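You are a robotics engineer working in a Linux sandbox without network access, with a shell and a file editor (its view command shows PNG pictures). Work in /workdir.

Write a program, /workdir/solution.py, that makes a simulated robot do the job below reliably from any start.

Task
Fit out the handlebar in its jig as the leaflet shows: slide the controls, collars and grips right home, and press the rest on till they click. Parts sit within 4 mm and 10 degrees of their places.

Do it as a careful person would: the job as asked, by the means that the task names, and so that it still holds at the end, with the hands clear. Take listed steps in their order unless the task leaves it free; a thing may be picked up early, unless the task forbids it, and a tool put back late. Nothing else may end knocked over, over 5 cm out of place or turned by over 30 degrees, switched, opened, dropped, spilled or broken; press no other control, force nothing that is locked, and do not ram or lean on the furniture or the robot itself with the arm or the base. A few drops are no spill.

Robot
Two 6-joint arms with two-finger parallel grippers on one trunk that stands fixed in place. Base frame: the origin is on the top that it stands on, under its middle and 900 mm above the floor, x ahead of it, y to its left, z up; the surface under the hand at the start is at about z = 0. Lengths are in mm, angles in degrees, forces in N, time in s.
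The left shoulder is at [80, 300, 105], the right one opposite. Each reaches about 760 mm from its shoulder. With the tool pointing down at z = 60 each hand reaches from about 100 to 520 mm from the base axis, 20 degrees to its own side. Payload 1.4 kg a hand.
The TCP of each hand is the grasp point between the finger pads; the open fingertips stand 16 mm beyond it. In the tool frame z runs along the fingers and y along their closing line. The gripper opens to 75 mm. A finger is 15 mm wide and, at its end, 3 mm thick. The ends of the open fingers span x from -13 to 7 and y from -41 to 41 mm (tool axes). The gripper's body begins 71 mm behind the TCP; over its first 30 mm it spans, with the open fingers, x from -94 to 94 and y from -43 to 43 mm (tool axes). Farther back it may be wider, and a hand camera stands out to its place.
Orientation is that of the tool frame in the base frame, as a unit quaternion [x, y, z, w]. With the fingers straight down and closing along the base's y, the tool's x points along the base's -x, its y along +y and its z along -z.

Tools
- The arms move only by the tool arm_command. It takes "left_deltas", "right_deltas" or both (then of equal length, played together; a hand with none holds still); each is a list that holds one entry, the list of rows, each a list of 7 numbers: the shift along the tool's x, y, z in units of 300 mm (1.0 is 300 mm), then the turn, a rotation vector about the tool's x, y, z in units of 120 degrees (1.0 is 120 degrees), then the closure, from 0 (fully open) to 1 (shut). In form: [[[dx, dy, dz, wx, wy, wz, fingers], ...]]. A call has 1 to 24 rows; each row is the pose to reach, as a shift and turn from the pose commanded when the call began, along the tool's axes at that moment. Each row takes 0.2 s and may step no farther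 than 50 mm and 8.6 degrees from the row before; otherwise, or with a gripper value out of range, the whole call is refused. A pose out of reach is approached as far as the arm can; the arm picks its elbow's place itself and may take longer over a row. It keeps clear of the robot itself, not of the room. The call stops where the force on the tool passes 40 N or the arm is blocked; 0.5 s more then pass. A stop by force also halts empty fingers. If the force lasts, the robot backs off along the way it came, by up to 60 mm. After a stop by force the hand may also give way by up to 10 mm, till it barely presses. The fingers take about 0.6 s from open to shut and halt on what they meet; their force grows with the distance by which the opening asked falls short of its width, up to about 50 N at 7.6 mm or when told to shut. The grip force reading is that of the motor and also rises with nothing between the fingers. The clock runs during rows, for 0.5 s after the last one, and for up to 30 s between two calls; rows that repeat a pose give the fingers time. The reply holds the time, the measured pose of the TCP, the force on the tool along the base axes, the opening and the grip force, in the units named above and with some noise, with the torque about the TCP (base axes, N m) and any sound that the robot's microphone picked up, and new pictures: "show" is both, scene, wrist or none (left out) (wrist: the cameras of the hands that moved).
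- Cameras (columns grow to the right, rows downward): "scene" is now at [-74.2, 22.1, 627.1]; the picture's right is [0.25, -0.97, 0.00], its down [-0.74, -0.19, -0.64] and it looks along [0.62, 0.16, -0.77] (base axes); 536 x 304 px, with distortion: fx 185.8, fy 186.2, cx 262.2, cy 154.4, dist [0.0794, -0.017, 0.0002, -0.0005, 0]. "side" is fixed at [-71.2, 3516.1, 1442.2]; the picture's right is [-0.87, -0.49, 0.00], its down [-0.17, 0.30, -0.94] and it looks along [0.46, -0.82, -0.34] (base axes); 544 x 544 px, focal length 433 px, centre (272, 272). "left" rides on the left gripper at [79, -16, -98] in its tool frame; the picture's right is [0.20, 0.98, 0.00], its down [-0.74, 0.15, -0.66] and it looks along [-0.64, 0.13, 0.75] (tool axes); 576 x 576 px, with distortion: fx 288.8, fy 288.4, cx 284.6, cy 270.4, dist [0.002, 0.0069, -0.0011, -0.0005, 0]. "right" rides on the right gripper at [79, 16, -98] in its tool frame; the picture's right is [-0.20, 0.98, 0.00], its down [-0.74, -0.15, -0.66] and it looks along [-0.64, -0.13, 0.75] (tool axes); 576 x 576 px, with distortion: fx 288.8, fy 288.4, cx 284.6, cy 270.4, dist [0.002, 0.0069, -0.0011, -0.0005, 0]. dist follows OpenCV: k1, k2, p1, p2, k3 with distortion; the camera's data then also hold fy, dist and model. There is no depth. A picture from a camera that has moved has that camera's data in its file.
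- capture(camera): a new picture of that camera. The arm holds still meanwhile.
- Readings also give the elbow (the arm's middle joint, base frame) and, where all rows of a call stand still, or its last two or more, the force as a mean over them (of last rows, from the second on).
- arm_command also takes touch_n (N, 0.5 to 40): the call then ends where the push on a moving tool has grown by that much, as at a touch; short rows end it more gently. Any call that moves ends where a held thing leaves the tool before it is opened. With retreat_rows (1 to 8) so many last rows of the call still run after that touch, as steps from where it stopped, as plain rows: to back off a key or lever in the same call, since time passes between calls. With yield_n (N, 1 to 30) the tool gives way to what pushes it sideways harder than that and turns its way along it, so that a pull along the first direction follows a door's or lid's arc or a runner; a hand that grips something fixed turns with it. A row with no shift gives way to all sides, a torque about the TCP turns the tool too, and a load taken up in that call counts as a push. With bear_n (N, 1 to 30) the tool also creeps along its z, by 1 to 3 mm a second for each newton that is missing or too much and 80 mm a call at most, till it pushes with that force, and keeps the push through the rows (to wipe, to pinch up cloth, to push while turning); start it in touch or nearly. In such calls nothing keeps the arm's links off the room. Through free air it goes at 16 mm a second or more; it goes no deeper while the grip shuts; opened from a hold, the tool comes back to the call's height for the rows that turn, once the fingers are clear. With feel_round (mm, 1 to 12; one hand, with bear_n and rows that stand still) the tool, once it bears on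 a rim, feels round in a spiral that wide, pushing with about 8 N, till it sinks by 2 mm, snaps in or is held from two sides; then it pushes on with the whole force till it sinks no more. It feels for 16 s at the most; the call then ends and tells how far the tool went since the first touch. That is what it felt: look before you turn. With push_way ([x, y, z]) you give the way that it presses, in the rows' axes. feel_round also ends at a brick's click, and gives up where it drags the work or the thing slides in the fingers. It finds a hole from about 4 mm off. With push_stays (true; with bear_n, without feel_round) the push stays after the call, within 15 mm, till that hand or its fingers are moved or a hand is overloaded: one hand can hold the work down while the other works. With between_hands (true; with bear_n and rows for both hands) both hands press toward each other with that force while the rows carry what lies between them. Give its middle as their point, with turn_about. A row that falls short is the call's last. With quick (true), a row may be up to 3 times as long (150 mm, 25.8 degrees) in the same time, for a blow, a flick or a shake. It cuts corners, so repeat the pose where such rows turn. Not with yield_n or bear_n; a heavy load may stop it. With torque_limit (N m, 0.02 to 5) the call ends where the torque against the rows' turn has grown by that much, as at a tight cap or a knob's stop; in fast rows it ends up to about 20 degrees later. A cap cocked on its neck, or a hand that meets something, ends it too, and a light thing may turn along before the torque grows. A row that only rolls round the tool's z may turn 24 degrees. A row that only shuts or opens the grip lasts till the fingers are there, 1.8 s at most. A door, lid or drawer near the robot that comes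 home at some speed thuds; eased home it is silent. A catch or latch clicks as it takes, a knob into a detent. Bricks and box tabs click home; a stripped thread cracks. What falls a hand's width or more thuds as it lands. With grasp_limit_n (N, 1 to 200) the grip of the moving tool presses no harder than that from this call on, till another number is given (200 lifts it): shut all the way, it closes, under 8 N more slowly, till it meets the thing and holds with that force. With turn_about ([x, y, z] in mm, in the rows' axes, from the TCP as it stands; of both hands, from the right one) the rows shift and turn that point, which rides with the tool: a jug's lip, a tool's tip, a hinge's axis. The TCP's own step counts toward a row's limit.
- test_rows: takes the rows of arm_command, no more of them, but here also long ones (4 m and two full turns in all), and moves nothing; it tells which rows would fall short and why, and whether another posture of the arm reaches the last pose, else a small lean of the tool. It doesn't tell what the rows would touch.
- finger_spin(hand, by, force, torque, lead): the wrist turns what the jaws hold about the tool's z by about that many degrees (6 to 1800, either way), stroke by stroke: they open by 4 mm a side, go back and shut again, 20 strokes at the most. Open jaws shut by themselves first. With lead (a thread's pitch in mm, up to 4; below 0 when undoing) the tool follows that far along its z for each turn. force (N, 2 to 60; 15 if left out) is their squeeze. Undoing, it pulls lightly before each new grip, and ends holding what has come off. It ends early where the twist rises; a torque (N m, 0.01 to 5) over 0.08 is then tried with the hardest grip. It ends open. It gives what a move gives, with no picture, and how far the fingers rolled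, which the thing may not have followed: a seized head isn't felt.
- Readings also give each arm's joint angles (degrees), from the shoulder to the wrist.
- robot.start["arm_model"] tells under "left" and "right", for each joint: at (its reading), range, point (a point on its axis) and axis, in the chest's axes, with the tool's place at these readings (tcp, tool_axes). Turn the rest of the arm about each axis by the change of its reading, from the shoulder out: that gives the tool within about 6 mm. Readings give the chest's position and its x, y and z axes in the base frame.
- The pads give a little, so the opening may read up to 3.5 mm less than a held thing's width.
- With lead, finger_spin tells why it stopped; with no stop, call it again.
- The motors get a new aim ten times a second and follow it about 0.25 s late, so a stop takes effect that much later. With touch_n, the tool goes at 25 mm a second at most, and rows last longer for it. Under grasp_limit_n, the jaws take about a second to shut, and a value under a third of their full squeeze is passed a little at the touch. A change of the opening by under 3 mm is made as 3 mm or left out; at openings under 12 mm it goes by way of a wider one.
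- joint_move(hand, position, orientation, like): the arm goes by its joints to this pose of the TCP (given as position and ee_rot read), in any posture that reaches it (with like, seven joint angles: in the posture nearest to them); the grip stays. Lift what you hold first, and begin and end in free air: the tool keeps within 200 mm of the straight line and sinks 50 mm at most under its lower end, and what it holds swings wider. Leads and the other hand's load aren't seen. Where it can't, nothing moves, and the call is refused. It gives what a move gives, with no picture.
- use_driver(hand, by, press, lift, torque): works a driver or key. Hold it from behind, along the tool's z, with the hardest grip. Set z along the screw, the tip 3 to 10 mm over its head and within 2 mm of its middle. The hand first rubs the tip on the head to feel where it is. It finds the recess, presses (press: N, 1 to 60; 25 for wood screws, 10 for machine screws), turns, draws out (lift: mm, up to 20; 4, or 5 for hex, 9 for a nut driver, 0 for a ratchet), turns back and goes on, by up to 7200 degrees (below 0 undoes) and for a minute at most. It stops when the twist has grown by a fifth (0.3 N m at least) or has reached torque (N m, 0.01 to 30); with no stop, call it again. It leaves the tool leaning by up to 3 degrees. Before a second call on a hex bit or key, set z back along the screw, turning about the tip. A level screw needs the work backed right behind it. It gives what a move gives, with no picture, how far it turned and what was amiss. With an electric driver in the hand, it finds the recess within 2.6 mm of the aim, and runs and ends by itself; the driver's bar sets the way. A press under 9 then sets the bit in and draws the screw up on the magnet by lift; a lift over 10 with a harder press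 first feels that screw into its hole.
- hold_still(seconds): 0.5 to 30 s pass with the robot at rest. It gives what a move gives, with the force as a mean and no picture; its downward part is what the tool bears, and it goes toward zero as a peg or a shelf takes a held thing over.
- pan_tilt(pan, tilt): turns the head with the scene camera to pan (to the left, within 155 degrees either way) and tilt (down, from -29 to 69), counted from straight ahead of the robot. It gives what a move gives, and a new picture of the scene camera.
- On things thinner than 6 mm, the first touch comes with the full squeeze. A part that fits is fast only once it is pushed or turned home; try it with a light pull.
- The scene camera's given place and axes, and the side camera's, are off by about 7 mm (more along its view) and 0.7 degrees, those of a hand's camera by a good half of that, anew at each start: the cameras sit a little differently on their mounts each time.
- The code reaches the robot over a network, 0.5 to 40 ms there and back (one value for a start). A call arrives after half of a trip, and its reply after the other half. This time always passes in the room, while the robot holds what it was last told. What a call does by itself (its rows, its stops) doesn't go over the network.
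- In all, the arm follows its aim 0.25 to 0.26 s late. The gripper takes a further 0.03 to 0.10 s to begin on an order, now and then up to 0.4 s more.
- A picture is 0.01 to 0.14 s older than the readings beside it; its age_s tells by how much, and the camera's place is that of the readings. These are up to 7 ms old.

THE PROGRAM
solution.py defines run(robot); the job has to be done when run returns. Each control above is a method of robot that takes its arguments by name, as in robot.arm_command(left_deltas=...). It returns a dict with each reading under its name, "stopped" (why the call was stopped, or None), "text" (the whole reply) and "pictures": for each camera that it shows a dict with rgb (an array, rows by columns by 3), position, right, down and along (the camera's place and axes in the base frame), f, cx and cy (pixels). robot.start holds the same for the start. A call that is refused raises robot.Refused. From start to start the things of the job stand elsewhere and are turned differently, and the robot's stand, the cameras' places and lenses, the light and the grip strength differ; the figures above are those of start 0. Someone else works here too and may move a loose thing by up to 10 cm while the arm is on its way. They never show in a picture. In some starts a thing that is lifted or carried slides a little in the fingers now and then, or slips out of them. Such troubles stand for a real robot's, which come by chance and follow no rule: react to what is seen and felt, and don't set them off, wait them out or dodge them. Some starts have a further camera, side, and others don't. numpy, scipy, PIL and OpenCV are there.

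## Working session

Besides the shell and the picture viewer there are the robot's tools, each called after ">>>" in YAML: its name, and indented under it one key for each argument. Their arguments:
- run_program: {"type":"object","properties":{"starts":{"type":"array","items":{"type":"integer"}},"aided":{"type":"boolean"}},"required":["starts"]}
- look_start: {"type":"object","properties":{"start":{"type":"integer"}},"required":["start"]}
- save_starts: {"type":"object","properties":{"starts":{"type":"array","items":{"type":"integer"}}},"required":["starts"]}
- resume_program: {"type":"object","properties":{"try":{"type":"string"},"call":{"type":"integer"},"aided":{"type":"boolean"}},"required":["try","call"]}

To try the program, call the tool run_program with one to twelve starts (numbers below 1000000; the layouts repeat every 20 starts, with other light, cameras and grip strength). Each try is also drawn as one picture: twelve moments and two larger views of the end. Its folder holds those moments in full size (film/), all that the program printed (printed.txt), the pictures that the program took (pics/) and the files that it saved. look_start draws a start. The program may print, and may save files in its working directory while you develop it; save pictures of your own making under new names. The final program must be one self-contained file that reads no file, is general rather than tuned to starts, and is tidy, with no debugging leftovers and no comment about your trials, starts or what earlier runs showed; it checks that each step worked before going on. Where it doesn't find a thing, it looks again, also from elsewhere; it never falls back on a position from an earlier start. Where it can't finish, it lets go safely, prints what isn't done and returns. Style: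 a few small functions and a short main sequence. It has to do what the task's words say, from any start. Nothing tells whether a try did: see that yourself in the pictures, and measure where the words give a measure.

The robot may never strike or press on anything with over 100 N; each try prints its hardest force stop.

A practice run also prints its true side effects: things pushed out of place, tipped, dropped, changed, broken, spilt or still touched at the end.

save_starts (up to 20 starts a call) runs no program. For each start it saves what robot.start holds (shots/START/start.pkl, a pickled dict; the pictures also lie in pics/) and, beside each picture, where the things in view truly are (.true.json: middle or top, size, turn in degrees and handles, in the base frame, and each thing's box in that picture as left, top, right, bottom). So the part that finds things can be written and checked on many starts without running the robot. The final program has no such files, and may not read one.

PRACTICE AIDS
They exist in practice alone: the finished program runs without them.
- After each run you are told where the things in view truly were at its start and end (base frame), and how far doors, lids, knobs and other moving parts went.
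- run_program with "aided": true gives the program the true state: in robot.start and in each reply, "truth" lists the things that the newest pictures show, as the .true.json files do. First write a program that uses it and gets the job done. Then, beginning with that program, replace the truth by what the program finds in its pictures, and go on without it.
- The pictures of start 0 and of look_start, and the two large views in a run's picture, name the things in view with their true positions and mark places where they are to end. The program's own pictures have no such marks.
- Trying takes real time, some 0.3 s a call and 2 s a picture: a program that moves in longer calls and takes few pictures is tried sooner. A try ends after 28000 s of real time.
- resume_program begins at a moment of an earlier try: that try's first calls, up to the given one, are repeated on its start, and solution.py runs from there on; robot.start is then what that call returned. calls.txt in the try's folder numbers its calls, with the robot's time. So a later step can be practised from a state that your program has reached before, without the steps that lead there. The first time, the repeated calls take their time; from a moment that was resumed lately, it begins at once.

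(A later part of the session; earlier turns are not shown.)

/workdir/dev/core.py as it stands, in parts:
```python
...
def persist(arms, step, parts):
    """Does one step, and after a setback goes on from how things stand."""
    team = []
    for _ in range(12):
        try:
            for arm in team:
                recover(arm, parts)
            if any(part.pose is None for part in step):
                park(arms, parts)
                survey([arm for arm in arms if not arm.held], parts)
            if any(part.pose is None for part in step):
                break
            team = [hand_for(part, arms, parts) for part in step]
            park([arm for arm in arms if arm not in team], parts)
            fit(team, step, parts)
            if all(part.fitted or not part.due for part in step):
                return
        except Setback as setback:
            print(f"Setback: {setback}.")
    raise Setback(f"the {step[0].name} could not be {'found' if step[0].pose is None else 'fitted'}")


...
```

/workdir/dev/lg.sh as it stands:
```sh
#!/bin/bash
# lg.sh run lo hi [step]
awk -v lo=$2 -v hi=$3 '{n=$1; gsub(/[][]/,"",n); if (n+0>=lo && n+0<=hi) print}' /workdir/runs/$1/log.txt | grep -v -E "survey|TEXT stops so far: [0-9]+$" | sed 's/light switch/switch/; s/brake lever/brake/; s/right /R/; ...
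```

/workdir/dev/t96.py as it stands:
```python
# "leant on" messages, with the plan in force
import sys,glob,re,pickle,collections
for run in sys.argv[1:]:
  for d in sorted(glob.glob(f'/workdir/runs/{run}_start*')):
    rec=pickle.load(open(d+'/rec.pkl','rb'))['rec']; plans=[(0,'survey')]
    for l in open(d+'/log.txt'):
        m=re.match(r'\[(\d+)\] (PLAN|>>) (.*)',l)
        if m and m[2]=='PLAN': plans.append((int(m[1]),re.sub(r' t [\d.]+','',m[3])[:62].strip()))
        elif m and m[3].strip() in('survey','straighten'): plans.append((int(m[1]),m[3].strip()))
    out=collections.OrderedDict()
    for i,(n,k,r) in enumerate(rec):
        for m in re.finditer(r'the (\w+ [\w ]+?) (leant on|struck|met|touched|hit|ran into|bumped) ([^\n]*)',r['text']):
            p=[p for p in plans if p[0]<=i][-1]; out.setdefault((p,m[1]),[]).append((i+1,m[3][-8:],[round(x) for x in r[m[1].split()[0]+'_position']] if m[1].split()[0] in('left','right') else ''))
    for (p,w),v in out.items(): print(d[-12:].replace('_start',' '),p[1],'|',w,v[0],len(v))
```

>>> run_program:
  starts: [100,109,86,112,113,114,115,116,117,118,119,120]
  aided: true

```text
start 100: the program ran to its end; ended at 1582 s after 747 calls; force stops 0; side effects: none; picture: runs/027_start100/film.png
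truly, at the start (base frame, mm): brass bell middle [374.0, 212.0, 42.0], turned -90.0 degrees; hand brake lever middle [309.0, 340.0, 33.0], turned -90.0 degrees; light switch middle [381.0, 102.0, 35.0], turned -90.0 degrees; thumb throttle middle [310.0, -200.0, 33.0], turned -90.0 degrees; grip collar middle [240.0, 308.0, 28.0], turned 162.0 degrees; ribbed grip middle [382.0, 358.0, 28.0], turned 180.0 degrees; grip collar middle [240.0, -204.0, 28.0], turned -5.0 degrees; ribbed grip middle [382.0, -254.0, 28.0], turned -180.0 degrees; bar end cap middle [240.0, 356.0, 28.0], turned 174.0 degrees; bar end cap middle [240.0, -252.0, 28.0], turned 174.0 degrees; speed display middle [378.0, 158.0, 19.0], turned -90.0 degrees; display cover middle [308.0, -276.0, 21.0], turned -90.0 degrees; power key middle [360.0, -174.0, 20.0], turned -90.0 degrees; front lamp middle [379.0, 267.0, 32.0], turned -90.0 degrees; turn signal middle [336.0, -142.0, 24.0], turned -90.0 degrees; turn signal middle [388.0, -142.0, 24.0], turned -90.0 degrees
truly, at the end (base frame, mm): brass bell middle [247.0, 133.0, 98.0], turned -90.0 degrees; hand brake lever middle [268.0, 199.0, 87.0], turned -90.0 degrees; light switch middle [245.0, 3.0, 90.0], turned -90.0 degrees; thumb throttle middle [240.0, -15.0, 89.0], turned -90.0 degrees; grip collar middle [251.0, 165.0, 93.0], turned 0.0 degrees; ribbed grip middle [251.0, 220.0, 93.0], turned 0.0 degrees; grip collar middle [250.0, -29.0, 93.0], turned 0.0 degrees; ribbed grip middle [250.0, -84.0, 93.0], turned 0.0 degrees; bar end cap middle [241.0, 291.0, 24.0], turned 147.0 degrees; bar end cap middle [250.0, -143.0, 94.0], turned -1.0 degrees; speed display middle [378.0, 156.0, 19.0], turned -90.0 degrees; display cover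 middle [308.0, -278.0, 21.0], turned -90.0 degrees; power key middle [360.0, -176.0, 20.0], turned -90.0 degrees; front lamp middle [379.0, 265.0, 32.0], turned -90.0 degrees; turn signal middle [336.0, -144.0, 24.0], turned -90.0 degrees; turn signal middle [388.0, -144.0, 24.0], turned -90.0 degrees
Giving up: the right end cap could not be fitted.
Not fitted: right end cap, left end cap, display, cover, key, lamp, right signal, left signal

start 109: the program ran to its end; ended at 1332 s after 639 calls; force stops 0; side effects: none; picture: runs/027_start109/film.png
truly, at the start (base frame, mm): brass bell middle [374.0, 212.0, 42.0], turned -90.0 degrees; hand brake lever middle [309.0, 340.0, 33.0], turned -90.0 degrees; light switch middle [381.0, 102.0, 35.0], turned -90.0 degrees; thumb throttle middle [310.0, -200.0, 33.0], turned -90.0 degrees; grip collar middle [240.0, 308.0, 28.0], turned 162.0 degrees; ribbed grip middle [382.0, 358.0, 28.0], turned 180.0 degrees; grip collar middle [240.0, -204.0, 28.0], turned -5.0 degrees; ribbed grip middle [382.0, -254.0, 28.0], turned -180.0 degrees; bar end cap middle [240.0, 356.0, 28.0], turned 174.0 degrees; bar end cap middle [240.0, -252.0, 28.0], turned 174.0 degrees; speed display middle [378.0, 158.0, 19.0], turned -90.0 degrees; display cover middle [308.0, -276.0, 21.0], turned -90.0 degrees; power key middle [360.0, -174.0, 20.0], turned -90.0 degrees; front lamp middle [379.0, 267.0, 32.0], turned -90.0 degrees; turn signal middle [336.0, -142.0, 24.0], turned -90.0 degrees; turn signal middle [388.0, -142.0, 24.0], turned -90.0 degrees
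truly, at the end (base frame, mm): brass bell middle [245.0, 135.0, 98.0], turned -89.0 degrees; hand brake lever middle [265.0, 201.0, 87.0], turned -89.0 degrees; light switch middle [246.0, 5.0, 90.0], turned -89.0 degrees; thumb throttle middle [241.0, -13.0, 89.0], turned -89.0 degrees; grip collar middle [249.0, 168.0, 93.0], turned 1.0 degrees; ribbed grip middle [248.0, 222.0, 93.0], turned 1.0 degrees; grip collar middle [251.0, -27.0, 93.0], turned 1.0 degrees; ribbed grip middle [252.0, -82.0, 93.0], turned 1.0 degrees; bar end cap middle [247.0, 280.0, 94.0], turned 2.0 degrees; bar end cap middle [253.0, -139.0, 94.0], turned 0.0 degrees; speed display middle [256.0, 70.0, 113.0], turned -89.0 degrees; display cover middle [256.0, 70.0, 115.0], turned -89.0 degrees; power key middle [210.0, 70.0, 114.0], turned -89.0 degrees; front lamp middle [318.0, 71.0, 110.0], turned -90.0 degrees; turn signal middle [316.0, 113.0, 102.0], turned -89.0 degrees; turn signal middle [318.0, 29.0, 102.0], turned -89.0 degrees
All parts are fitted.

start 86: the program ran to its end; ended at 1326 s after 609 calls; force stops 0; side effects: none; picture: runs/027_start86/film.png
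truly, at the start (base frame, mm): brass bell middle [374.0, 212.0, 42.0], turned -90.0 degrees; hand brake lever middle [309.0, 340.0, 33.0], turned -90.0 degrees; light switch middle [381.0, 102.0, 35.0], turned -90.0 degrees; thumb throttle middle [310.0, -200.0, 33.0], turned -90.0 degrees; grip collar middle [240.0, 308.0, 28.0], turned 162.0 degrees; ribbed grip middle [382.0, 358.0, 28.0], turned 180.0 degrees; grip collar middle [240.0, -204.0, 28.0], turned -5.0 degrees; ribbed grip middle [382.0, -254.0, 28.0], turned -180.0 degrees; bar end cap middle [240.0, 356.0, 28.0], turned 174.0 degrees; bar end cap middle [240.0, -252.0, 28.0], turned 174.0 degrees; speed display middle [378.0, 158.0, 19.0], turned -90.0 degrees; display cover middle [308.0, -276.0, 21.0], turned -90.0 degrees; power key middle [360.0, -174.0, 20.0], turned -90.0 degrees; front lamp middle [379.0, 267.0, 32.0], turned -90.0 degrees; turn signal middle [336.0, -142.0, 24.0], turned -90.0 degrees; turn signal middle [388.0, -142.0, 24.0], turned -90.0 degrees
truly, at the end (base frame, mm): brass bell middle [245.0, 135.0, 98.0], turned -89.0 degrees; hand brake lever middle [265.0, 202.0, 87.0], turned -89.0 degrees; light switch middle [246.0, 5.0, 90.0], turned -89.0 degrees; thumb throttle middle [241.0, -13.0, 89.0], turned -89.0 degrees; grip collar middle [249.0, 168.0, 93.0], turned 2.0 degrees; ribbed grip middle [248.0, 223.0, 93.0], turned 1.0 degrees; grip collar middle [251.0, -27.0, 93.0], turned 1.0 degrees; ribbed grip middle [252.0, -82.0, 93.0], turned 1.0 degrees; bar end cap middle [247.0, 280.0, 94.0], turned -180.0 degrees; bar end cap middle [253.0, -139.0, 94.0], turned 0.0 degrees; speed display middle [256.0, 70.0, 113.0], turned -89.0 degrees; display cover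 middle [256.0, 70.0, 115.0], turned -89.0 degrees; power key middle [210.0, 70.0, 114.0], turned -44.0 degrees; front lamp middle [318.0, 71.0, 110.0], turned -89.0 degrees; turn signal middle [316.0, 113.0, 102.0], turned -90.0 degrees; turn signal middle [318.0, 29.0, 102.0], turned -89.0 degrees
truly, parts that move: wheel hub bearing slides from 0 (shut) to 7 (open) mm: 0 at the start, 0 to 0 on the way, 0 at the end
All parts are fitted.

start 112: the program ran to its end; ended at 1341 s after 609 calls; force stops 0; side effects: none; picture: runs/027_start112/film.png
truly, at the start (base frame, mm): brass bell middle [374.0, 212.0, 42.0], turned -90.0 degrees; hand brake lever middle [309.0, 340.0, 33.0], turned -90.0 degrees; light switch middle [381.0, 102.0, 35.0], turned -90.0 degrees; thumb throttle middle [310.0, -200.0, 33.0], turned -90.0 degrees; grip collar middle [240.0, 308.0, 28.0], turned 162.0 degrees; ribbed grip middle [382.0, 358.0, 28.0], turned 180.0 degrees; grip collar middle [240.0, -204.0, 28.0], turned -5.0 degrees; ribbed grip middle [382.0, -254.0, 28.0], turned -180.0 degrees; bar end cap middle [240.0, 356.0, 28.0], turned 174.0 degrees; bar end cap middle [240.0, -252.0, 28.0], turned 174.0 degrees; speed display middle [378.0, 158.0, 19.0], turned -90.0 degrees; display cover middle [308.0, -276.0, 21.0], turned -90.0 degrees; power key middle [360.0, -174.0, 20.0], turned -90.0 degrees; front lamp middle [379.0, 267.0, 32.0], turned -90.0 degrees; turn signal middle [336.0, -142.0, 24.0], turned -90.0 degrees; turn signal middle [388.0, -142.0, 24.0], turned -90.0 degrees
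truly, at the end (base frame, mm): brass bell middle [245.0, 135.0, 98.0], turned -89.0 degrees; hand brake lever middle [265.0, 202.0, 87.0], turned -88.0 degrees; light switch middle [246.0, 5.0, 90.0], turned -89.0 degrees; thumb throttle middle [241.0, -13.0, 89.0], turned -89.0 degrees; grip collar middle [249.0, 168.0, 93.0], turned 1.0 degrees; ribbed grip middle [248.0, 223.0, 93.0], turned 1.0 degrees; grip collar middle [251.0, -27.0, 93.0], turned 1.0 degrees; ribbed grip middle [252.0, -82.0, 93.0], turned 1.0 degrees; bar end cap middle [247.0, 280.0, 94.0], turned 4.0 degrees; bar end cap middle [253.0, -139.0, 94.0], turned -179.0 degrees; speed display middle [256.0, 70.0, 113.0], turned -90.0 degrees; display cover middle [256.0, 70.0, 115.0], turned -89.0 degrees; power key middle [210.0, 70.0, 114.0], turned 89.0 degrees; front lamp middle [317.0, 71.0, 110.0], turned -90.0 degrees; turn signal middle [316.0, 113.0, 102.0], turned -90.0 degrees; turn signal middle [318.0, 29.0, 102.0], turned -89.0 degrees
All parts are fitted.

start 113: the program ran to its end; ended at 810 s after 377 calls; force stops 0; side effects: none; picture: runs/027_start113/film.png
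truly, at the start (base frame, mm): brass bell middle [374.0, 212.0, 42.0], turned -90.0 degrees; hand brake lever middle [309.0, 340.0, 33.0], turned -90.0 degrees; light switch middle [381.0, 102.0, 35.0], turned -90.0 degrees; thumb throttle middle [310.0, -200.0, 33.0], turned -90.0 degrees; grip collar middle [240.0, 308.0, 28.0], turned 162.0 degrees; ribbed grip middle [382.0, 358.0, 28.0], turned 180.0 degrees; grip collar middle [240.0, -204.0, 28.0], turned -5.0 degrees; ribbed grip middle [382.0, -254.0, 28.0], turned -180.0 degrees; bar end cap middle [240.0, 356.0, 28.0], turned 174.0 degrees; bar end cap middle [240.0, -252.0, 28.0], turned 174.0 degrees; speed display middle [378.0, 158.0, 19.0], turned -90.0 degrees; display cover middle [308.0, -276.0, 21.0], turned -90.0 degrees; power key middle [360.0, -174.0, 20.0], turned -90.0 degrees; front lamp middle [379.0, 267.0, 32.0], turned -90.0 degrees; turn signal middle [336.0, -142.0, 24.0], turned -90.0 degrees; turn signal middle [388.0, -142.0, 24.0], turned -90.0 degrees
truly, at the end (base frame, mm): brass bell middle [246.0, 135.0, 98.0], turned -90.0 degrees; hand brake lever middle [309.0, 339.0, 35.0], turned -89.0 degrees; light switch middle [245.0, 5.0, 90.0], turned -90.0 degrees; thumb throttle middle [240.0, -13.0, 89.0], turned -90.0 degrees; grip collar middle [240.0, 308.0, 28.0], turned 180.0 degrees; ribbed grip middle [382.0, 358.0, 29.0], turned 180.0 degrees; grip collar middle [240.0, -204.0, 28.0], turned 0.0 degrees; ribbed grip middle [382.0, -254.0, 29.0], turned 0.0 degrees; bar end cap middle [240.0, 356.0, 28.0], turned 178.0 degrees; bar end cap middle [240.0, -252.0, 28.0], turned 1.0 degrees; speed display middle [378.0, 158.0, 19.0], turned -90.0 degrees; display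 cover middle [308.0, -276.0, 21.0], turned -90.0 degrees; power key middle [300.0, -95.0, 20.0], turned -91.0 degrees; front lamp middle [379.0, 267.0, 32.0], turned -90.0 degrees; turn signal middle [336.0, -142.0, 24.0], turned -90.0 degrees; turn signal middle [388.0, -142.0, 24.0], turned -90.0 degrees
Giving up: the key could not be fitted.
Not fitted: brake lever, right collar, left collar, right grip, left grip, right end cap, left end cap, display, cover, key, lamp, right signal, left signal

start 114: the program ran to its end; ended at 1395 s after 643 calls; force stops 0; side effects: none; picture: runs/027_start114/film.png
truly, at the start (base frame, mm): brass bell middle [374.0, 212.0, 42.0], turned -90.0 degrees; hand brake lever middle [309.0, 340.0, 33.0], turned -90.0 degrees; light switch middle [381.0, 102.0, 35.0], turned -90.0 degrees; thumb throttle middle [310.0, -200.0, 33.0], turned -90.0 degrees; grip collar middle [240.0, 308.0, 28.0], turned 162.0 degrees; ribbed grip middle [382.0, 358.0, 28.0], turned 180.0 degrees; grip collar middle [240.0, -204.0, 28.0], turned -5.0 degrees; ribbed grip middle [382.0, -254.0, 28.0], turned -180.0 degrees; bar end cap middle [240.0, 356.0, 28.0], turned 174.0 degrees; bar end cap middle [240.0, -252.0, 28.0], turned 174.0 degrees; speed display middle [378.0, 158.0, 19.0], turned -90.0 degrees; display cover middle [308.0, -276.0, 21.0], turned -90.0 degrees; power key middle [360.0, -174.0, 20.0], turned -90.0 degrees; front lamp middle [379.0, 267.0, 32.0], turned -90.0 degrees; turn signal middle [336.0, -142.0, 24.0], turned -90.0 degrees; turn signal middle [388.0, -142.0, 24.0], turned -90.0 degrees
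truly, at the end (base frame, mm): brass bell middle [245.0, 135.0, 98.0], turned -89.0 degrees; hand brake lever middle [266.0, 202.0, 87.0], turned -89.0 degrees; light switch middle [246.0, 5.0, 90.0], turned -89.0 degrees; thumb throttle middle [241.0, -13.0, 89.0], turned -89.0 degrees; grip collar middle [249.0, 168.0, 93.0], turned 2.0 degrees; ribbed grip middle [248.0, 223.0, 93.0], turned 1.0 degrees; grip collar middle [251.0, -27.0, 93.0], turned 1.0 degrees; ribbed grip middle [252.0, -82.0, 93.0], turned 1.0 degrees; bar end cap middle [247.0, 280.0, 94.0], turned 1.0 degrees; bar end cap middle [253.0, -139.0, 94.0], turned 0.0 degrees; speed display middle [256.0, 70.0, 113.0], turned -89.0 degrees; display cover middle [256.0, 70.0, 115.0], turned -89.0 degrees; power key middle [210.0, 70.0, 114.0], turned 46.0 degrees; front lamp middle [318.0, 71.0, 110.0], turned -89.0 degrees; turn signal middle [316.0, 113.0, 102.0], turned -90.0 degrees; turn signal middle [318.0, 29.0, 102.0], turned -90.0 degrees
All parts are fitted.

start 115: the program ran to its end; ended at 1196 s after 574 calls; force stops 0; side effects: none; picture: runs/027_start115/film.png
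truly, at the start (base frame, mm): brass bell middle [374.0, 212.0, 42.0], turned -90.0 degrees; hand brake lever middle [309.0, 340.0, 33.0], turned -90.0 degrees; light switch middle [381.0, 102.0, 35.0], turned -90.0 degrees; thumb throttle middle [310.0, -200.0, 33.0], turned -90.0 degrees; grip collar middle [240.0, 308.0, 28.0], turned 162.0 degrees; ribbed grip middle [382.0, 358.0, 28.0], turned 180.0 degrees; grip collar middle [240.0, -204.0, 28.0], turned -5.0 degrees; ribbed grip middle [382.0, -254.0, 28.0], turned -180.0 degrees; bar end cap middle [240.0, 356.0, 28.0], turned 174.0 degrees; bar end cap middle [240.0, -252.0, 28.0], turned 174.0 degrees; speed display middle [378.0, 158.0, 19.0], turned -90.0 degrees; display cover middle [308.0, -276.0, 21.0], turned -90.0 degrees; power key middle [360.0, -174.0, 20.0], turned -90.0 degrees; front lamp middle [379.0, 267.0, 32.0], turned -90.0 degrees; turn signal middle [336.0, -142.0, 24.0], turned -90.0 degrees; turn signal middle [388.0, -142.0, 24.0], turned -90.0 degrees
truly, at the end (base frame, mm): brass bell middle [246.0, 135.0, 98.0], turned -89.0 degrees; hand brake lever middle [265.0, 202.0, 87.0], turned -88.0 degrees; light switch middle [246.0, 5.0, 90.0], turned -89.0 degrees; thumb throttle middle [241.0, -13.0, 89.0], turned -89.0 degrees; grip collar middle [249.0, 168.0, 93.0], turned 1.0 degrees; ribbed grip middle [248.0, 223.0, 93.0], turned 1.0 degrees; grip collar middle [251.0, -27.0, 93.0], turned 1.0 degrees; ribbed grip middle [252.0, -82.0, 93.0], turned 1.0 degrees; bar end cap middle [247.0, 280.0, 94.0], turned 180.0 degrees; bar end cap middle [253.0, -139.0, 94.0], turned -179.0 degrees; speed display middle [256.0, 70.0, 113.0], turned -90.0 degrees; display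 cover middle [256.0, 70.0, 115.0], turned -89.0 degrees; power key middle [210.0, 70.0, 114.0], turned -89.0 degrees; front lamp middle [317.0, 71.0, 110.0], turned -89.0 degrees; turn signal middle [316.0, 113.0, 102.0], turned -90.0 degrees; turn signal middle [318.0, 29.0, 102.0], turned -89.0 degrees
truly, parts that move: wheel hub bearing slides from 0 (shut) to 7 (open) mm: 0 at the start, 0 to 0 on the way, 0 at the end; crimp press sliding table slides from 0 (shut) to 120 (open) mm: 120 at the start, 120 to 120 on the way, 120 at the end
All parts are fitted.

start 116: the program ran to its end; ended at 1417 s after 681 calls; force stops 0; side effects: none; picture: runs/027_start116/film.png
truly, at the start (base frame, mm): brass bell middle [374.0, 212.0, 42.0], turned -90.0 degrees; hand brake lever middle [309.0, 340.0, 33.0], turned -90.0 degrees; light switch middle [381.0, 102.0, 35.0], turned -90.0 degrees; thumb throttle middle [310.0, -200.0, 33.0], turned -90.0 degrees; grip collar middle [240.0, 308.0, 28.0], turned 162.0 degrees; ribbed grip middle [382.0, 358.0, 28.0], turned 180.0 degrees; grip collar middle [240.0, -204.0, 28.0], turned -5.0 degrees; ribbed grip middle [382.0, -254.0, 28.0], turned -180.0 degrees; bar end cap middle [240.0, 356.0, 28.0], turned 174.0 degrees; bar end cap middle [240.0, -252.0, 28.0], turned 174.0 degrees; speed display middle [378.0, 158.0, 19.0], turned -90.0 degrees; display cover middle [308.0, -276.0, 21.0], turned -90.0 degrees; power key middle [360.0, -174.0, 20.0], turned -90.0 degrees; front lamp middle [379.0, 267.0, 32.0], turned -90.0 degrees; turn signal middle [336.0, -142.0, 24.0], turned -90.0 degrees; turn signal middle [388.0, -142.0, 24.0], turned -90.0 degrees
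truly, at the end (base frame, mm): brass bell middle [246.0, 135.0, 98.0], turned -89.0 degrees; hand brake lever middle [265.0, 201.0, 87.0], turned -89.0 degrees; light switch middle [246.0, 5.0, 90.0], turned -89.0 degrees; thumb throttle middle [241.0, -13.0, 89.0], turned -89.0 degrees; grip collar middle [249.0, 168.0, 93.0], turned -179.0 degrees; ribbed grip middle [248.0, 222.0, 93.0], turned 1.0 degrees; grip collar middle [251.0, -27.0, 93.0], turned 1.0 degrees; ribbed grip middle [252.0, -82.0, 93.0], turned 1.0 degrees; bar end cap middle [247.0, 280.0, 94.0], turned 179.0 degrees; bar end cap middle [253.0, -139.0, 94.0], turned -1.0 degrees; speed display middle [256.0, 70.0, 113.0], turned -88.0 degrees; display cover middle [256.0, 70.0, 115.0], turned -89.0 degrees; power key middle [210.0, 70.0, 114.0], turned -89.0 degrees; front lamp middle [317.0, 71.0, 110.0], turned -90.0 degrees; turn signal middle [316.0, 113.0, 102.0], turned -90.0 degrees; turn signal middle [317.0, 29.0, 102.0], turned -89.0 degrees
truly, parts that move: wheel hub bearing slides from 0 (shut) to 7 (open) mm: 0 at the start, 0 to 0 on the way, 0 at the end; crimp press sliding table slides from 0 (shut) to 120 (open) mm: 120 at the start, 120 to 120 on the way, 120 at the end
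All parts are fitted.

start 117: the program ran to its end; ended at 1536 s after 702 calls; force stops 0; side effects: none; picture: runs/027_start117/film.png
truly, at the start (base frame, mm): brass bell middle [374.0, 212.0, 42.0], turned -90.0 degrees; hand brake lever middle [309.0, 340.0, 33.0], turned -90.0 degrees; light switch middle [381.0, 102.0, 35.0], turned -90.0 degrees; thumb throttle middle [310.0, -200.0, 33.0], turned -90.0 degrees; grip collar middle [240.0, 308.0, 28.0], turned 162.0 degrees; ribbed grip middle [382.0, 358.0, 28.0], turned 180.0 degrees; grip collar middle [240.0, -204.0, 28.0], turned -5.0 degrees; ribbed grip middle [382.0, -254.0, 28.0], turned -180.0 degrees; bar end cap middle [240.0, 356.0, 28.0], turned 174.0 degrees; bar end cap middle [240.0, -252.0, 28.0], turned 174.0 degrees; speed display middle [378.0, 158.0, 19.0], turned -90.0 degrees; display cover middle [308.0, -276.0, 21.0], turned -90.0 degrees; power key middle [360.0, -174.0, 20.0], turned -90.0 degrees; front lamp middle [379.0, 267.0, 32.0], turned -90.0 degrees; turn signal middle [336.0, -142.0, 24.0], turned -90.0 degrees; turn signal middle [388.0, -142.0, 24.0], turned -90.0 degrees
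truly, at the end (base frame, mm): brass bell middle [246.0, 136.0, 98.0], turned -89.0 degrees; hand brake lever middle [266.0, 202.0, 87.0], turned -89.0 degrees; light switch middle [246.0, 5.0, 90.0], turned -89.0 degrees; thumb throttle middle [241.0, -13.0, 89.0], turned -89.0 degrees; grip collar middle [249.0, 168.0, 93.0], turned 1.0 degrees; ribbed grip middle [248.0, 223.0, 93.0], turned 1.0 degrees; grip collar middle [251.0, -27.0, 93.0], turned 1.0 degrees; ribbed grip middle [252.0, -82.0, 93.0], turned 1.0 degrees; bar end cap middle [247.0, 280.0, 94.0], turned -180.0 degrees; bar end cap middle [253.0, -139.0, 94.0], turned 0.0 degrees; speed display middle [256.0, 71.0, 113.0], turned -89.0 degrees; display cover middle [256.0, 71.0, 115.0], turned -89.0 degrees; power key middle [210.0, 70.0, 114.0], turned -109.0 degrees; front lamp middle [318.0, 71.0, 110.0], turned -89.0 degrees; turn signal middle [317.0, 113.0, 102.0], turned -90.0 degrees; turn signal middle [318.0, 29.0, 102.0], turned -90.0 degrees
All parts are fitted.

start 118: the program ran to its end; ended at 1237 s after 583 calls; force stops 0; side effects: none; picture: runs/027_start118/film.png
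truly, at the start (base frame, mm): brass bell middle [374.0, 212.0, 42.0], turned -90.0 degrees; hand brake lever middle [309.0, 340.0, 33.0], turned -90.0 degrees; light switch middle [381.0, 102.0, 35.0], turned -90.0 degrees; thumb throttle middle [310.0, -200.0, 33.0], turned -90.0 degrees; grip collar middle [240.0, 308.0, 28.0], turned 162.0 degrees; ribbed grip middle [382.0, 358.0, 28.0], turned 180.0 degrees; grip collar middle [240.0, -204.0, 28.0], turned -5.0 degrees; ribbed grip middle [382.0, -254.0, 28.0], turned -180.0 degrees; bar end cap middle [240.0, 356.0, 28.0], turned 174.0 degrees; bar end cap middle [240.0, -252.0, 28.0], turned 174.0 degrees; speed display middle [378.0, 158.0, 19.0], turned -90.0 degrees; display cover middle [308.0, -276.0, 21.0], turned -90.0 degrees; power key middle [360.0, -174.0, 20.0], turned -90.0 degrees; front lamp middle [379.0, 267.0, 32.0], turned -90.0 degrees; turn signal middle [336.0, -142.0, 24.0], turned -90.0 degrees; turn signal middle [388.0, -142.0, 24.0], turned -90.0 degrees
truly, at the end (base frame, mm): brass bell middle [245.0, 135.0, 98.0], turned -89.0 degrees; hand brake lever middle [266.0, 201.0, 87.0], turned -89.0 degrees; light switch middle [246.0, 5.0, 90.0], turned -89.0 degrees; thumb throttle middle [241.0, -13.0, 89.0], turned -89.0 degrees; grip collar middle [249.0, 167.0, 93.0], turned 1.0 degrees; ribbed grip middle [248.0, 222.0, 93.0], turned 1.0 degrees; grip collar middle [251.0, -27.0, 93.0], turned 1.0 degrees; ribbed grip middle [252.0, -83.0, 93.0], turned 1.0 degrees; bar end cap middle [247.0, 280.0, 94.0], turned 180.0 degrees; bar end cap middle [253.0, -139.0, 94.0], turned 1.0 degrees; speed display middle [256.0, 70.0, 113.0], turned -89.0 degrees; display cover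 middle [256.0, 70.0, 115.0], turned -89.0 degrees; power key middle [210.0, 70.0, 114.0], turned -90.0 degrees; front lamp middle [317.0, 71.0, 110.0], turned -89.0 degrees; turn signal middle [316.0, 113.0, 102.0], turned -89.0 degrees; turn signal middle [318.0, 29.0, 102.0], turned -90.0 degrees
All parts are fitted.

start 119: the program ran to its end; ended at 1276 s after 606 calls; force stops 0; side effects: none; picture: runs/027_start119/film.png
truly, at the start (base frame, mm): brass bell middle [374.0, 212.0, 42.0], turned -90.0 degrees; hand brake lever middle [309.0, 340.0, 33.0], turned -90.0 degrees; light switch middle [381.0, 102.0, 35.0], turned -90.0 degrees; thumb throttle middle [310.0, -200.0, 33.0], turned -90.0 degrees; grip collar middle [240.0, 308.0, 28.0], turned 162.0 degrees; ribbed grip middle [382.0, 358.0, 28.0], turned 180.0 degrees; grip collar middle [240.0, -204.0, 28.0], turned -5.0 degrees; ribbed grip middle [382.0, -254.0, 28.0], turned -180.0 degrees; bar end cap middle [240.0, 356.0, 28.0], turned 174.0 degrees; bar end cap middle [240.0, -252.0, 28.0], turned 174.0 degrees; speed display middle [378.0, 158.0, 19.0], turned -90.0 degrees; display cover middle [308.0, -276.0, 21.0], turned -90.0 degrees; power key middle [360.0, -174.0, 20.0], turned -90.0 degrees; front lamp middle [379.0, 267.0, 32.0], turned -90.0 degrees; turn signal middle [336.0, -142.0, 24.0], turned -90.0 degrees; turn signal middle [388.0, -142.0, 24.0], turned -90.0 degrees
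truly, at the end (base frame, mm): brass bell middle [246.0, 135.0, 98.0], turned -89.0 degrees; hand brake lever middle [265.0, 202.0, 87.0], turned -88.0 degrees; light switch middle [246.0, 5.0, 90.0], turned -89.0 degrees; thumb throttle middle [241.0, -13.0, 89.0], turned -89.0 degrees; grip collar middle [249.0, 168.0, 93.0], turned 1.0 degrees; ribbed grip middle [248.0, 223.0, 93.0], turned 1.0 degrees; grip collar middle [251.0, -27.0, 93.0], turned 1.0 degrees; ribbed grip middle [252.0, -82.0, 93.0], turned 1.0 degrees; bar end cap middle [247.0, 280.0, 94.0], turned 2.0 degrees; bar end cap middle [253.0, -139.0, 94.0], turned 1.0 degrees; speed display middle [256.0, 70.0, 113.0], turned -90.0 degrees; display cover middle [256.0, 70.0, 115.0], turned -89.0 degrees; power key middle [210.0, 70.0, 114.0], turned -89.0 degrees; front lamp middle [317.0, 71.0, 110.0], turned -89.0 degrees; turn signal middle [316.0, 113.0, 102.0], turned -88.0 degrees; turn signal middle [318.0, 29.0, 102.0], turned -87.0 degrees
All parts are fitted.

start 120: the program ran to its end; ended at 1296 s after 615 calls; force stops 0; side effects: none; picture: runs/027_start120/film.png
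truly, at the start (base frame, mm): brass bell middle [374.0, 212.0, 42.0], turned -90.0 degrees; hand brake lever middle [309.0, 340.0, 33.0], turned -90.0 degrees; light switch middle [381.0, 102.0, 35.0], turned -90.0 degrees; thumb throttle middle [310.0, -200.0, 33.0], turned -90.0 degrees; grip collar middle [240.0, 308.0, 28.0], turned 162.0 degrees; ribbed grip middle [382.0, 358.0, 28.0], turned 180.0 degrees; grip collar middle [240.0, -204.0, 28.0], turned -5.0 degrees; ribbed grip middle [382.0, -254.0, 28.0], turned -180.0 degrees; bar end cap middle [240.0, 356.0, 28.0], turned 174.0 degrees; bar end cap middle [240.0, -252.0, 28.0], turned 174.0 degrees; speed display middle [378.0, 158.0, 19.0], turned -90.0 degrees; display cover middle [308.0, -276.0, 21.0], turned -90.0 degrees; power key middle [360.0, -174.0, 20.0], turned -90.0 degrees; front lamp middle [379.0, 267.0, 32.0], turned -90.0 degrees; turn signal middle [336.0, -142.0, 24.0], turned -90.0 degrees; turn signal middle [388.0, -142.0, 24.0], turned -90.0 degrees
truly, at the end (base frame, mm): brass bell middle [245.0, 135.0, 98.0], turned -89.0 degrees; hand brake lever middle [265.0, 202.0, 87.0], turned -88.0 degrees; light switch middle [246.0, 5.0, 90.0], turned -89.0 degrees; thumb throttle middle [241.0, -13.0, 89.0], turned -89.0 degrees; grip collar middle [249.0, 168.0, 93.0], turned 1.0 degrees; ribbed grip middle [248.0, 223.0, 93.0], turned 1.0 degrees; grip collar middle [251.0, -27.0, 93.0], turned 1.0 degrees; ribbed grip middle [252.0, -83.0, 93.0], turned 1.0 degrees; bar end cap middle [247.0, 280.0, 94.0], turned 3.0 degrees; bar end cap middle [253.0, -139.0, 94.0], turned 1.0 degrees; speed display middle [256.0, 70.0, 113.0], turned -89.0 degrees; display cover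 middle [256.0, 70.0, 115.0], turned -89.0 degrees; power key middle [210.0, 70.0, 114.0], turned -89.0 degrees; front lamp middle [318.0, 71.0, 110.0], turned -89.0 degrees; turn signal middle [316.0, 113.0, 102.0], turned -90.0 degrees; turn signal middle [318.0, 29.0, 102.0], turned -89.0 degrees
All parts are fitted.
```

```bash
cd /workdir; export OMP_NUM_THREADS=1 OPENBLAS_NUM_THREADS=1; for d in runs/027_start*; do echo "== $d"; grep "PRINT" $d/log.txt | sed 's/PRINT //; s/Setback: //' | cut -c1-60 | tr '\n' ' ' | cut -c1-700; echo; done; python dev/t78.py 027 | cut -c1-230; python dev/t96.py 027 | cut -c1-180
```

```text
== runs/027_start100
[339] the hand was stopped. [427] the left end cap does not go on. [476] the left end cap does not go on. [507] the left end cap does not go on. [546] the left end cap does not go on. [581] the left end cap does not go on. [616] the left end cap does not go on. [653] the left end cap does not go on. [694] the left end cap does not go on. [701] the hand was stopped. [719] the left end cap is not where it was. [736] the left end cap is not where it was. [736] Giving up: the right end cap could not be fitted. [747] Not fitted: right end cap, left end cap, display, cove 

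== runs/027_start109
[388] the display does not click. [419] the display is not home. [639] All parts are fitted. 

== runs/027_start112
[121] placing key [  28. -204.] [143] placed [609] All parts are fitted. 

== runs/027_start113
[133] placing key [  50. -164.] [157] placed [182] the key has been moved. [199] a move was refused (row 1 steps farther than a row can [216] a move was refused (row 1 steps farther than a row can [233] a move was refused (row 1 steps farther than a row can [250] a move was refused (row 1 steps farther than a row can [267] a move was refused (row 1 steps farther than a row can [284] a move was refused (row 1 steps farther than a row can [301] a move was refused (row 1 steps farther than a row can [318] a move was refused (row 1 steps farther than a row can [335] a move was refused (row 1 steps farther than a row can [352] a move was refused (row 1 steps farther than a row can [369] a move wa

== runs/027_start114
[34] the hand does not get to the light switch. [144] placing key [  35. -224.] [166] placed [643] All parts are fitted. 

== runs/027_start115
[574] All parts are fitted. 

== runs/027_start116
[293] the right end cap is not where it was. [407] the display does not click. [450] the display is not home. [681] All parts are fitted. 

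== runs/027_start117
[126] placing key [  35. -224.] [145] placed [166] the key is not where it was. [702] All parts are fitted. 

== runs/027_start118
[390] the hand met something on its way. [583] All parts are fitted. 

== runs/027_start119
[606] All parts are fitted. 

== runs/027_start120
[615] All parts are fitted. 

== runs/027_start86
[129] placing key [  50. -164.] [154] placed [609] All parts are fitted. 

27_ 09 R [ 9.5 13.8] L [ 7.7 12.6] 11/11 16/15 21/18* 26/27*
27_ 12 R [ 8.5 11.8] L [ 7.1 12.4] 12/11 16/14 21/20 27/26**
27_ 14 R [ 9.5 13.6] L [ 7.9 13.9] 10/9 15/15* 21/20*
27_ 15 R [ 8.2 14.4] L [ 7.9 13.7] 10/10 15/14 21/20* 26/24*
27_ 16 R [ 5.9 13.2] L [ 7.7 12.4] 11/10 16/14 22/19 24/23 2/1**[l4 of 4 blk]
27_ 17 R [ 8.8 13.2] L [ 7.  13.1] 11/9 16/14 20/19 26/24* 1/3*[l4 of 4 blk]
27_ 18 R [ 5.4 13.4] L [ 8.4 12.5] 11/9 16/13* 20/19*
27_ 19 R [ 8.5 12.3] L [ 6.4 12.3] 10/11 16/19* 20/22*
27_ 20 R [ 7.8 12.7] L [ 8.5 13.4] 11/10 14/15 19/20* 25/25 1/2[l4 of 4 blk] 1/2*[l11 of 11 blk]
027 86 R [ 7.7 14.2] L [ 7.5 13. ] 11/9 14/15 22/19* 25/25*
```

```bash
cd /workdir && W=175 dev/lg.sh 027_start100 325 430 | grep -v "TEXT joint F" | head -70
```

```text
[325] held Rend cap q j74 81 80 rel [1.1 -12. -1.1 0.2 -0. -0.1] tcp [0.1 8.1 12.2] f [1. -0.1 0.1] op 30.7 d [-0.1 -3. 1.1] -36 t 90
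[329] held Rend cap q j72 80 78 rel [1. 3.3 -1.9 0.6 -0.1 0.2] tcp [0.1 8. 12.2] f [0.3 -0.8 0.9] op 30.7 d [1. -3.3 0.9] 24 t 90
[329] >> pick
[329] PLAN Lend cap left t 680.8 lean 13 [-90, -90] 31.4 merit 1.18 
[331] seen Lend cap q j74 83 rel [-8.4 76.7 -66.2 -0.3 -0. -0.8] tcp [-2.1 5.4 47.4] f [-0.3 -0.3 1.4] op 47.1 d [-1.6 -0.7 0.2] 178 t 90
[334] seen Lend cap q 75 rel [-8.3 76.8 -66. -0.3 0. -0.6] tcp [1.2 8.2 12.5] f [-0.1 0. 1.4] op 47.1 d [-1.7 -0.8 -0. ] 179 t 90
[337] held Lend cap q j76 76 83 rel [-8.7 77.4 -34.9 -1. 0.1 -0.6] tcp [-0. 7.3 11.9] f [-0.7 0.3 -1.7] op 30.7 d [-1.4 -1.4 -1.1] 66 t 90
[338] TEXT arm_c stopped in row 6 (Lhand): the held thing left the tool; the commanded pose is now the measured one F [-0.8, 1.0, -2.1] [-0.1, -1.5, -0.2]
[339] PRINT Setback: the hand was stopped.
[339] >> recover
[341] held Rend cap q j72 80 78 rel [1. 3.6 -1.7 0.8 -0.2 0.2] tcp [0.2 7.9 12.1] f [0. -0.1 1.4] op 30.7 d [1. -3.6 1.7] 26 t 90
[341] >> recover
[343] SETBACK in see_held the Lend cap slipped out of the fingers
[355] MISSING Lend cap
[364] found Lend cap [-1.2 -50.1] -2
[364] >> pick
[364] PLAN Lend cap left t 741.6 lean 18 [-92, -90] 31.4 merit 0.03 
[366] seen Lend cap q j71 54 rel [5.4 43.9 -65.9 0.1 -0. 1. ] tcp [-14. -9.1 46.1] f [-0.4 1. 1.2] op 47.4 d [-2.4 -2.9 -3.1] 86 t 153
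[368] seen Lend cap q j59 j61 46 rel [4.9 43.9 -66.2 -0. 0. 1.5] tcp [-0.3 7.3 43.8] f [-2. -2.2 -1. ] op 47.4 d [-1.9 -2.9 -2.8] 86 t 153
[370] seen Lend cap q 48 rel [4.6 42.6 -64.8 0.1 0. 4.5] tcp [2. 9.5 11.7] f [0.6 -1.7 1.5] op 47.4 d [-1.6 -1.6 -4.2] 86 t 153
[372] UNSEEN Lend cap q 43 rel [4.6 42.6 -64.8 0.1 0. 4.5] tcp [0.5 8.8 12.6] f [2.7 2.5 0.5] op 47.4 d [-1.6 -1.6 -4.2] 86 t 153
[375] held Lend cap q j58 j57 40 63 rel [3.6 43.6 -36.2 25.8 2.6 9.2] tcp [1.2 13.8 9.2] f [1. -1.6 -3. ] op 30.7 d [-0.6 -2.2 -2.8] 86 t 153
[377] held Lend cap q j61 j61 54 45 rel [1. 28.3 -2.2 6.1 4.3 5.2] tcp [1.3 13.7 9.1] f [-1.4 -1.9 -1.7] op 30.7 d [-1. -2.1 -1.8] 81 t 133
[377] >> thread
[379] held Lend cap q j57 j60 51 57 rel [1.1 16.7 -2.1 4.8 4. 3.9] tcp [1.4 13.8 9.1] f [1.6 4.4 1.1] op 30.7 d [-1.1 -1.6 -1.9] 79 t 131
[381] held Lend cap q j58 j58 59 65 rel [1.5 16.5 -2.8 5.5 1.9 4.2] tcp [1.4 13.8 9.2] f [-0.7 0.5 0. ] op 30.7 d [-0.5 -1.4 -1.2] 76 t 132
[383] held Lend cap q j59 j57 57 47 rel [1.4 16.6 -2.7 5.9 1.7 4.4] tcp [1.6 13.7 9.1] f [0.6 1.1 0.2] op 30.7 d [-0.3 -1.5 -1.3] 76 t 133
[385] held Lend cap q j64 j61 62 52 rel [1.7 16.3 -2.8 5.8 1.9 4.8] tcp [1.6 13.6 9.1] f [0.2 3.1 -0.5] op 30.7 d [-0.6 -1.2 -2.2] 76 t 133
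[390] held Lend cap q j58 j57 60 71 rel [3.2 14.2 -8.1 5.2 3.9 1.6] tcp [1.6 13.5 8.4] f [1.1 7.9 0.5] op 30.4 d [-0.2 -1.1 -2. ] 68 t 118
[390] >> thread
[392] held Lend cap q j65 62 67 rel [2.3 15.2 -5.8 3.9 4.3 1.8] tcp [1.5 13.4 8.6] f [-0.9 0.6 -2.9] op 30.4 d [0.7 -2.1 -2.2] 69 t 118
[394] held Lend cap q j64 j64 63 65 rel [1.3 14.7 -2.5 3.7 1.2 2.5] tcp [1.5 13.4 8.6] f [1.5 0.6 -0.1] op 30.4 d [-0.3 -1.7 -2.5] 65 t 118
[396] held Lend cap q j64 j65 62 66 rel [1.2 14. -2.5 3. 1.1 2.2] tcp [1.5 13.3 8.7] f [0.5 1.9 0.8] op 30.4 d [0.8 -0.9 -2.5] 65 t 118
[398] held Lend cap q j62 j66 62 63 rel [1.2 13.8 -2.4 2.4 1. 1.7] tcp [1.3 13.1 8.8] f [-0.5 1.6 -1.2] op 30.4 d [-0.2 -0.8 -2.6] 64 t 118
[403] held Lend cap q j58 j62 50 48 rel [2.3 11.9 -5.9 3. -0.2 1.1] tcp [1.2 13. 9. ] f [1.4 5.8 0.7] op 30.4 d [0.7 -0.9 -1.1] 46 t 107
[403] >> thread
[405] held Lend cap q j66 53 47 rel [-0.6 13. -2. 1.8 0.7 2.6] tcp [1.4 12.9 9. ] f [-1.9 0. -2.2] op 30.4 d [-0.4 -1.9 -2. ] 47 t 106
[407] held Lend cap q j62 j62 52 53 rel [-1.5 11.6 -0.6 1.8 0.9 2.7] tcp [1.4 12.9 9.2] f [0.6 1.6 0.6] op 30.4 d [-0.5 -1.6 -1.4] 47 t 107
[409] held Lend cap q j63 j65 50 52 rel [-1.6 11.4 -0.6 1.9 0.9 2.5] tcp [1.4 12.9 9.3] f [-0.8 1. 1. ] op 30.4 d [-0.4 -0.3 -1.4] 47 t 107
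[411] held Lend cap q j62 j60 47 57 rel [-1.9 11.8 -0.6 1.8 1.2 2.6] tcp [1.4 12.9 9.5] f [0.4 0.8 0.9] op 30.4 d [-0.1 -0.7 -1.4] 48 t 107
[415] held Lend cap q j62 j65 50 50 rel [-1.2 9.9 -5. 2.5 0.7 0.7] tcp [1.4 12.9 9.8] f [0.3 7.5 2.1] op 30.4 d [0.2 -0.9 -1. ] 27 t 100
[415] >> thread
[417] held Lend cap q j65 48 53 rel [-0.3 10.1 0.2 1.5 1.3 1.6] tcp [1.3 13.1 9.7] f [-2.1 -1. -1.1] op 30.4 d [0.3 -1.1 -0.2] 25 t 99
[419] held Lend cap q j69 52 54 rel [0.4 9.4 0.6 1.3 1.3 2. ] tcp [1.2 13.2 9.7] f [-0.2 0.2 -0.1] op 30.4 d [-0.4 -1.3 -0.6] 25 t 98
[421] held Lend cap q j68 54 53 rel [1.1 9.4 0.4 1.5 1. 1.4] tcp [1.4 13.3 9.7] f [0.2 0.6 0.4] op 30.4 d [-0.1 -0.4 -0.4] 25 t 99
[423] held Lend cap q j63 j65 52 59 rel [1. 11. 0.7 1.8 0.9 1.4] tcp [1.4 13.4 9.8] f [1. 0.8 -0.4] op 30.4 d [-0. 0.1 -0.7] 26 t 99
[427] held Lend cap q j66 50 54 rel [2.4 8.3 -2.5 2.1 -0.8 0.5] tcp [1.8 13.2 9.6] f [-0.3 4.5 0.4] op 30.4 d [0.6 0.7 -0.5] 23 t 99
[427] PRINT Setback: the Lend cap does not go on.
[427] >> recover
[429] held Rend cap q j72 85 83 rel [0.6 2.7 -1.1 0.6 -0.1 0.5] tcp [0.2 7.8 12.1] f [-0.9 0.4 0.7] op 30.7 d [-0.6 -3.7 1.1] 19 t 90
[429] >> recover
```

```bash
cd /workdir && W=230 dev/lg.sh 027_start113 175 217 | grep -v "TEXT joint F" | head -40
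```

```text
[176] found display [-2.8 -0.1] 0
[176] found cover [-0.5 1.3] 0
[176] found key [-107.7 482.3] -15
[176] >> pick
[176] PLAN key Lt 408.9 lean 31 [-15, 0] 13.900000000000002 merit 0.00 RELAY [2.3 238.3] -> [107.2 -242.6] tip [0. 0.]
[177] TEXT arm_c Lhand out of reach, approached as far as the arm can: row 5 (row 5: the arm would meet the robot's body; short by 4.0 mm and 1 F [2.1, -0.9, 1.6] [-1.7, 0.4, -1.8]
[179] seen key q j76 66 rel [34.1 236.6 -92.4 -0.1 0. 0. ] tcp [-4.5 4.5 89.6] f [-0.7 -0.7 -0.7] op 25.5 d [55.9 -401.6 -0.5] -91 t 0
[180] TEXT arm_c Lhand out of reach, approached as far as the arm can: row 2 (row 2: the arm would meet the robot's body; short by 7.0 mm and 2 F [1.3, 0.6, 1.7] [-1.4, 0.7, -0.4]
[182] seen key q j77 61 rel [26.8 238.8 -92.4 -0. -0. 0. ] tcp [2.2 1.9 88.9] f [-0.2 -0.4 -0.1] op 25.5 d [63.2 -403.8 -0.6] -91 t 0
[182] SETBACK in reach_for the key has been moved
[182] SETBACK in pick the key has been moved
[182] PRINT Setback: the key has been moved.
[182] >> recover
[185] >> pick
[185] PLAN key Lt 448.8 lean 31 [0, 0] 13.900000000000002 merit 0.01 RELAY [-13.2 238.8] -> [107.2 -242.6] tip [2. 0.]
[186] TEXT arm_c Lhand out of reach, approached as far as the arm can: row 2 (row 2: the arm would meet the robot's body; short by 6.0 mm and 1 F [1.1, -0.7, 1.8] [-0.2, 0.3, -1.4]
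[188] seen key q j82 72 rel [26.6 236. -92.3 -0. -0. -0. ] tcp [-6.6 5.4 102.7] f [0.1 -1.1 0.9] op 25.5 d [63.4 -401.1 -0.7] -91 t 0
[189] TEXT arm_c Lhand out of reach, approached as far as the arm can: row 2 (row 2: the arm would meet the robot's body; short by 7.0 mm and 1 F [1.4, 0.2, 1.1] [-0.5, 0.1, -0.2]
[191] seen key q j81 68 rel [26.7 238.7 -92.3 0. -0. -0. ] tcp [-6.8 2.8 102.7] f [-0.5 -0.1 -0.1] op 25.5 d [63.3 -403.7 -0.7] -91 t 0
[192] TEXT arm_c Lhand out of reach, approached as far as the arm can: row 2 (row 2: the arm would meet the robot's body; short by 8.0 mm and 1 F [0.4, 0.4, 2.3] [0.3, 0.2, 0.6]
[194] seen key q j82 72 rel [26.7 236.2 -92.3 -0. -0. -0. ] tcp [-6.9 5.2 102.7] f [0.5 -0.1 0.2] op 25.5 d [63.3 -401.2 -0.7] -91 t 0
[195] TEXT arm_c Lhand out of reach, approached as far as the arm can: row 2 (row 2: the arm would meet the robot's body; short by 6.0 mm and 1 F [0.2, -0.1, 2.0] [-0.1, 1.3, -1.0]
[197] TEXT arm_c Lhand out of reach, approached as far as the arm can: row 1 (row 1: the arm would meet the robot's body; short by 4.0 mm and 1 F [-0.1, -0.2, 0.6] [-0.7, -0.1, 0.1]
[199] SETBACK in reach_for a move was refused (row 1 steps farther than a row can; nothing moved)
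[199] SETBACK in pick a move was refused (row 1 steps farther than a row can; nothing moved)
[199] PRINT Setback: a move was refused (row 1 steps farther than a row can; nothing moved).
[199] >> recover
[202] >> pick
[202] PLAN key Lt 481.6 lean 31 [0, 0] 13.900000000000002 merit 0.01 RELAY [-13.3 236.2] -> [107.2 -242.6] tip [-2. 0.]
[203] TEXT arm_c Lhand out of reach, approached as far as the arm can: row 2 (row 2: the arm would meet the robot's body; short by 10.0 mm and F [1.8, -1.4, 0.7] [0.5, 1.1, -0.7]
[205] seen key q j81 80 rel [26.3 238.8 -92.3 -0. -0. 0. ] tcp [-14.3 4. 108.8] f [0.2 -1.4 0.2] op 25.5 d [63.7 -403.8 -0.7] -91 t 0
[206] TEXT arm_c Lhand out of reach, approached as far as the arm can: row 1 (row 1: the arm would meet the robot's body; short by 4.0 mm and 1 F [0.1, 1.3, 0.2] [0.4, 0.8, -0.1]
[208] seen key q j76 71 rel [26.8 235.9 -92.3 -0. 0. -0. ] tcp [-14.7 6.5 108.7] f [-0.6 -0.1 0.8] op 25.5 d [63.2 -401. -0.7] -91 t 0
[209] TEXT arm_c Lhand out of reach, approached as far as the arm can: row 1 (row 1: the arm would meet the robot's body; short by 5.0 mm and 1 F [-0.5, 1.1, 0.7] [0.0, 0.1, -0.5]
[211] seen key q j80 68 rel [26.9 238.7 -92.3 -0. -0. 0. ] tcp [-14.8 3.9 108.7] f [0. -0.6 -0.5] op 25.5 d [63.1 -403.7 -0.7] -91 t 0
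[212] TEXT arm_c Lhand out of reach, approached as far as the arm can: row 1 (row 1: the arm would meet the robot's body; short by 4.0 mm and 1 F [0.0, 0.0, 1.1] [0.2, -0.1, -0.1]
[214] TEXT arm_c Lhand out of reach, approached as far as the arm can: row 1 (row 1: the arm would meet the robot's body; short by 4.0 mm and 1 F [1.0, 0.7, 0.8] [-0.9, 1.2, 0.2]
[216] SETBACK in reach_for a move was refused (row 1 steps farther than a row can; nothing moved)
[216] SETBACK in pick a move was refused (row 1 steps farther than a row can; nothing moved)
[216] PRINT Setback: a move was refused (row 1 steps farther than a row can; nothing moved).
```

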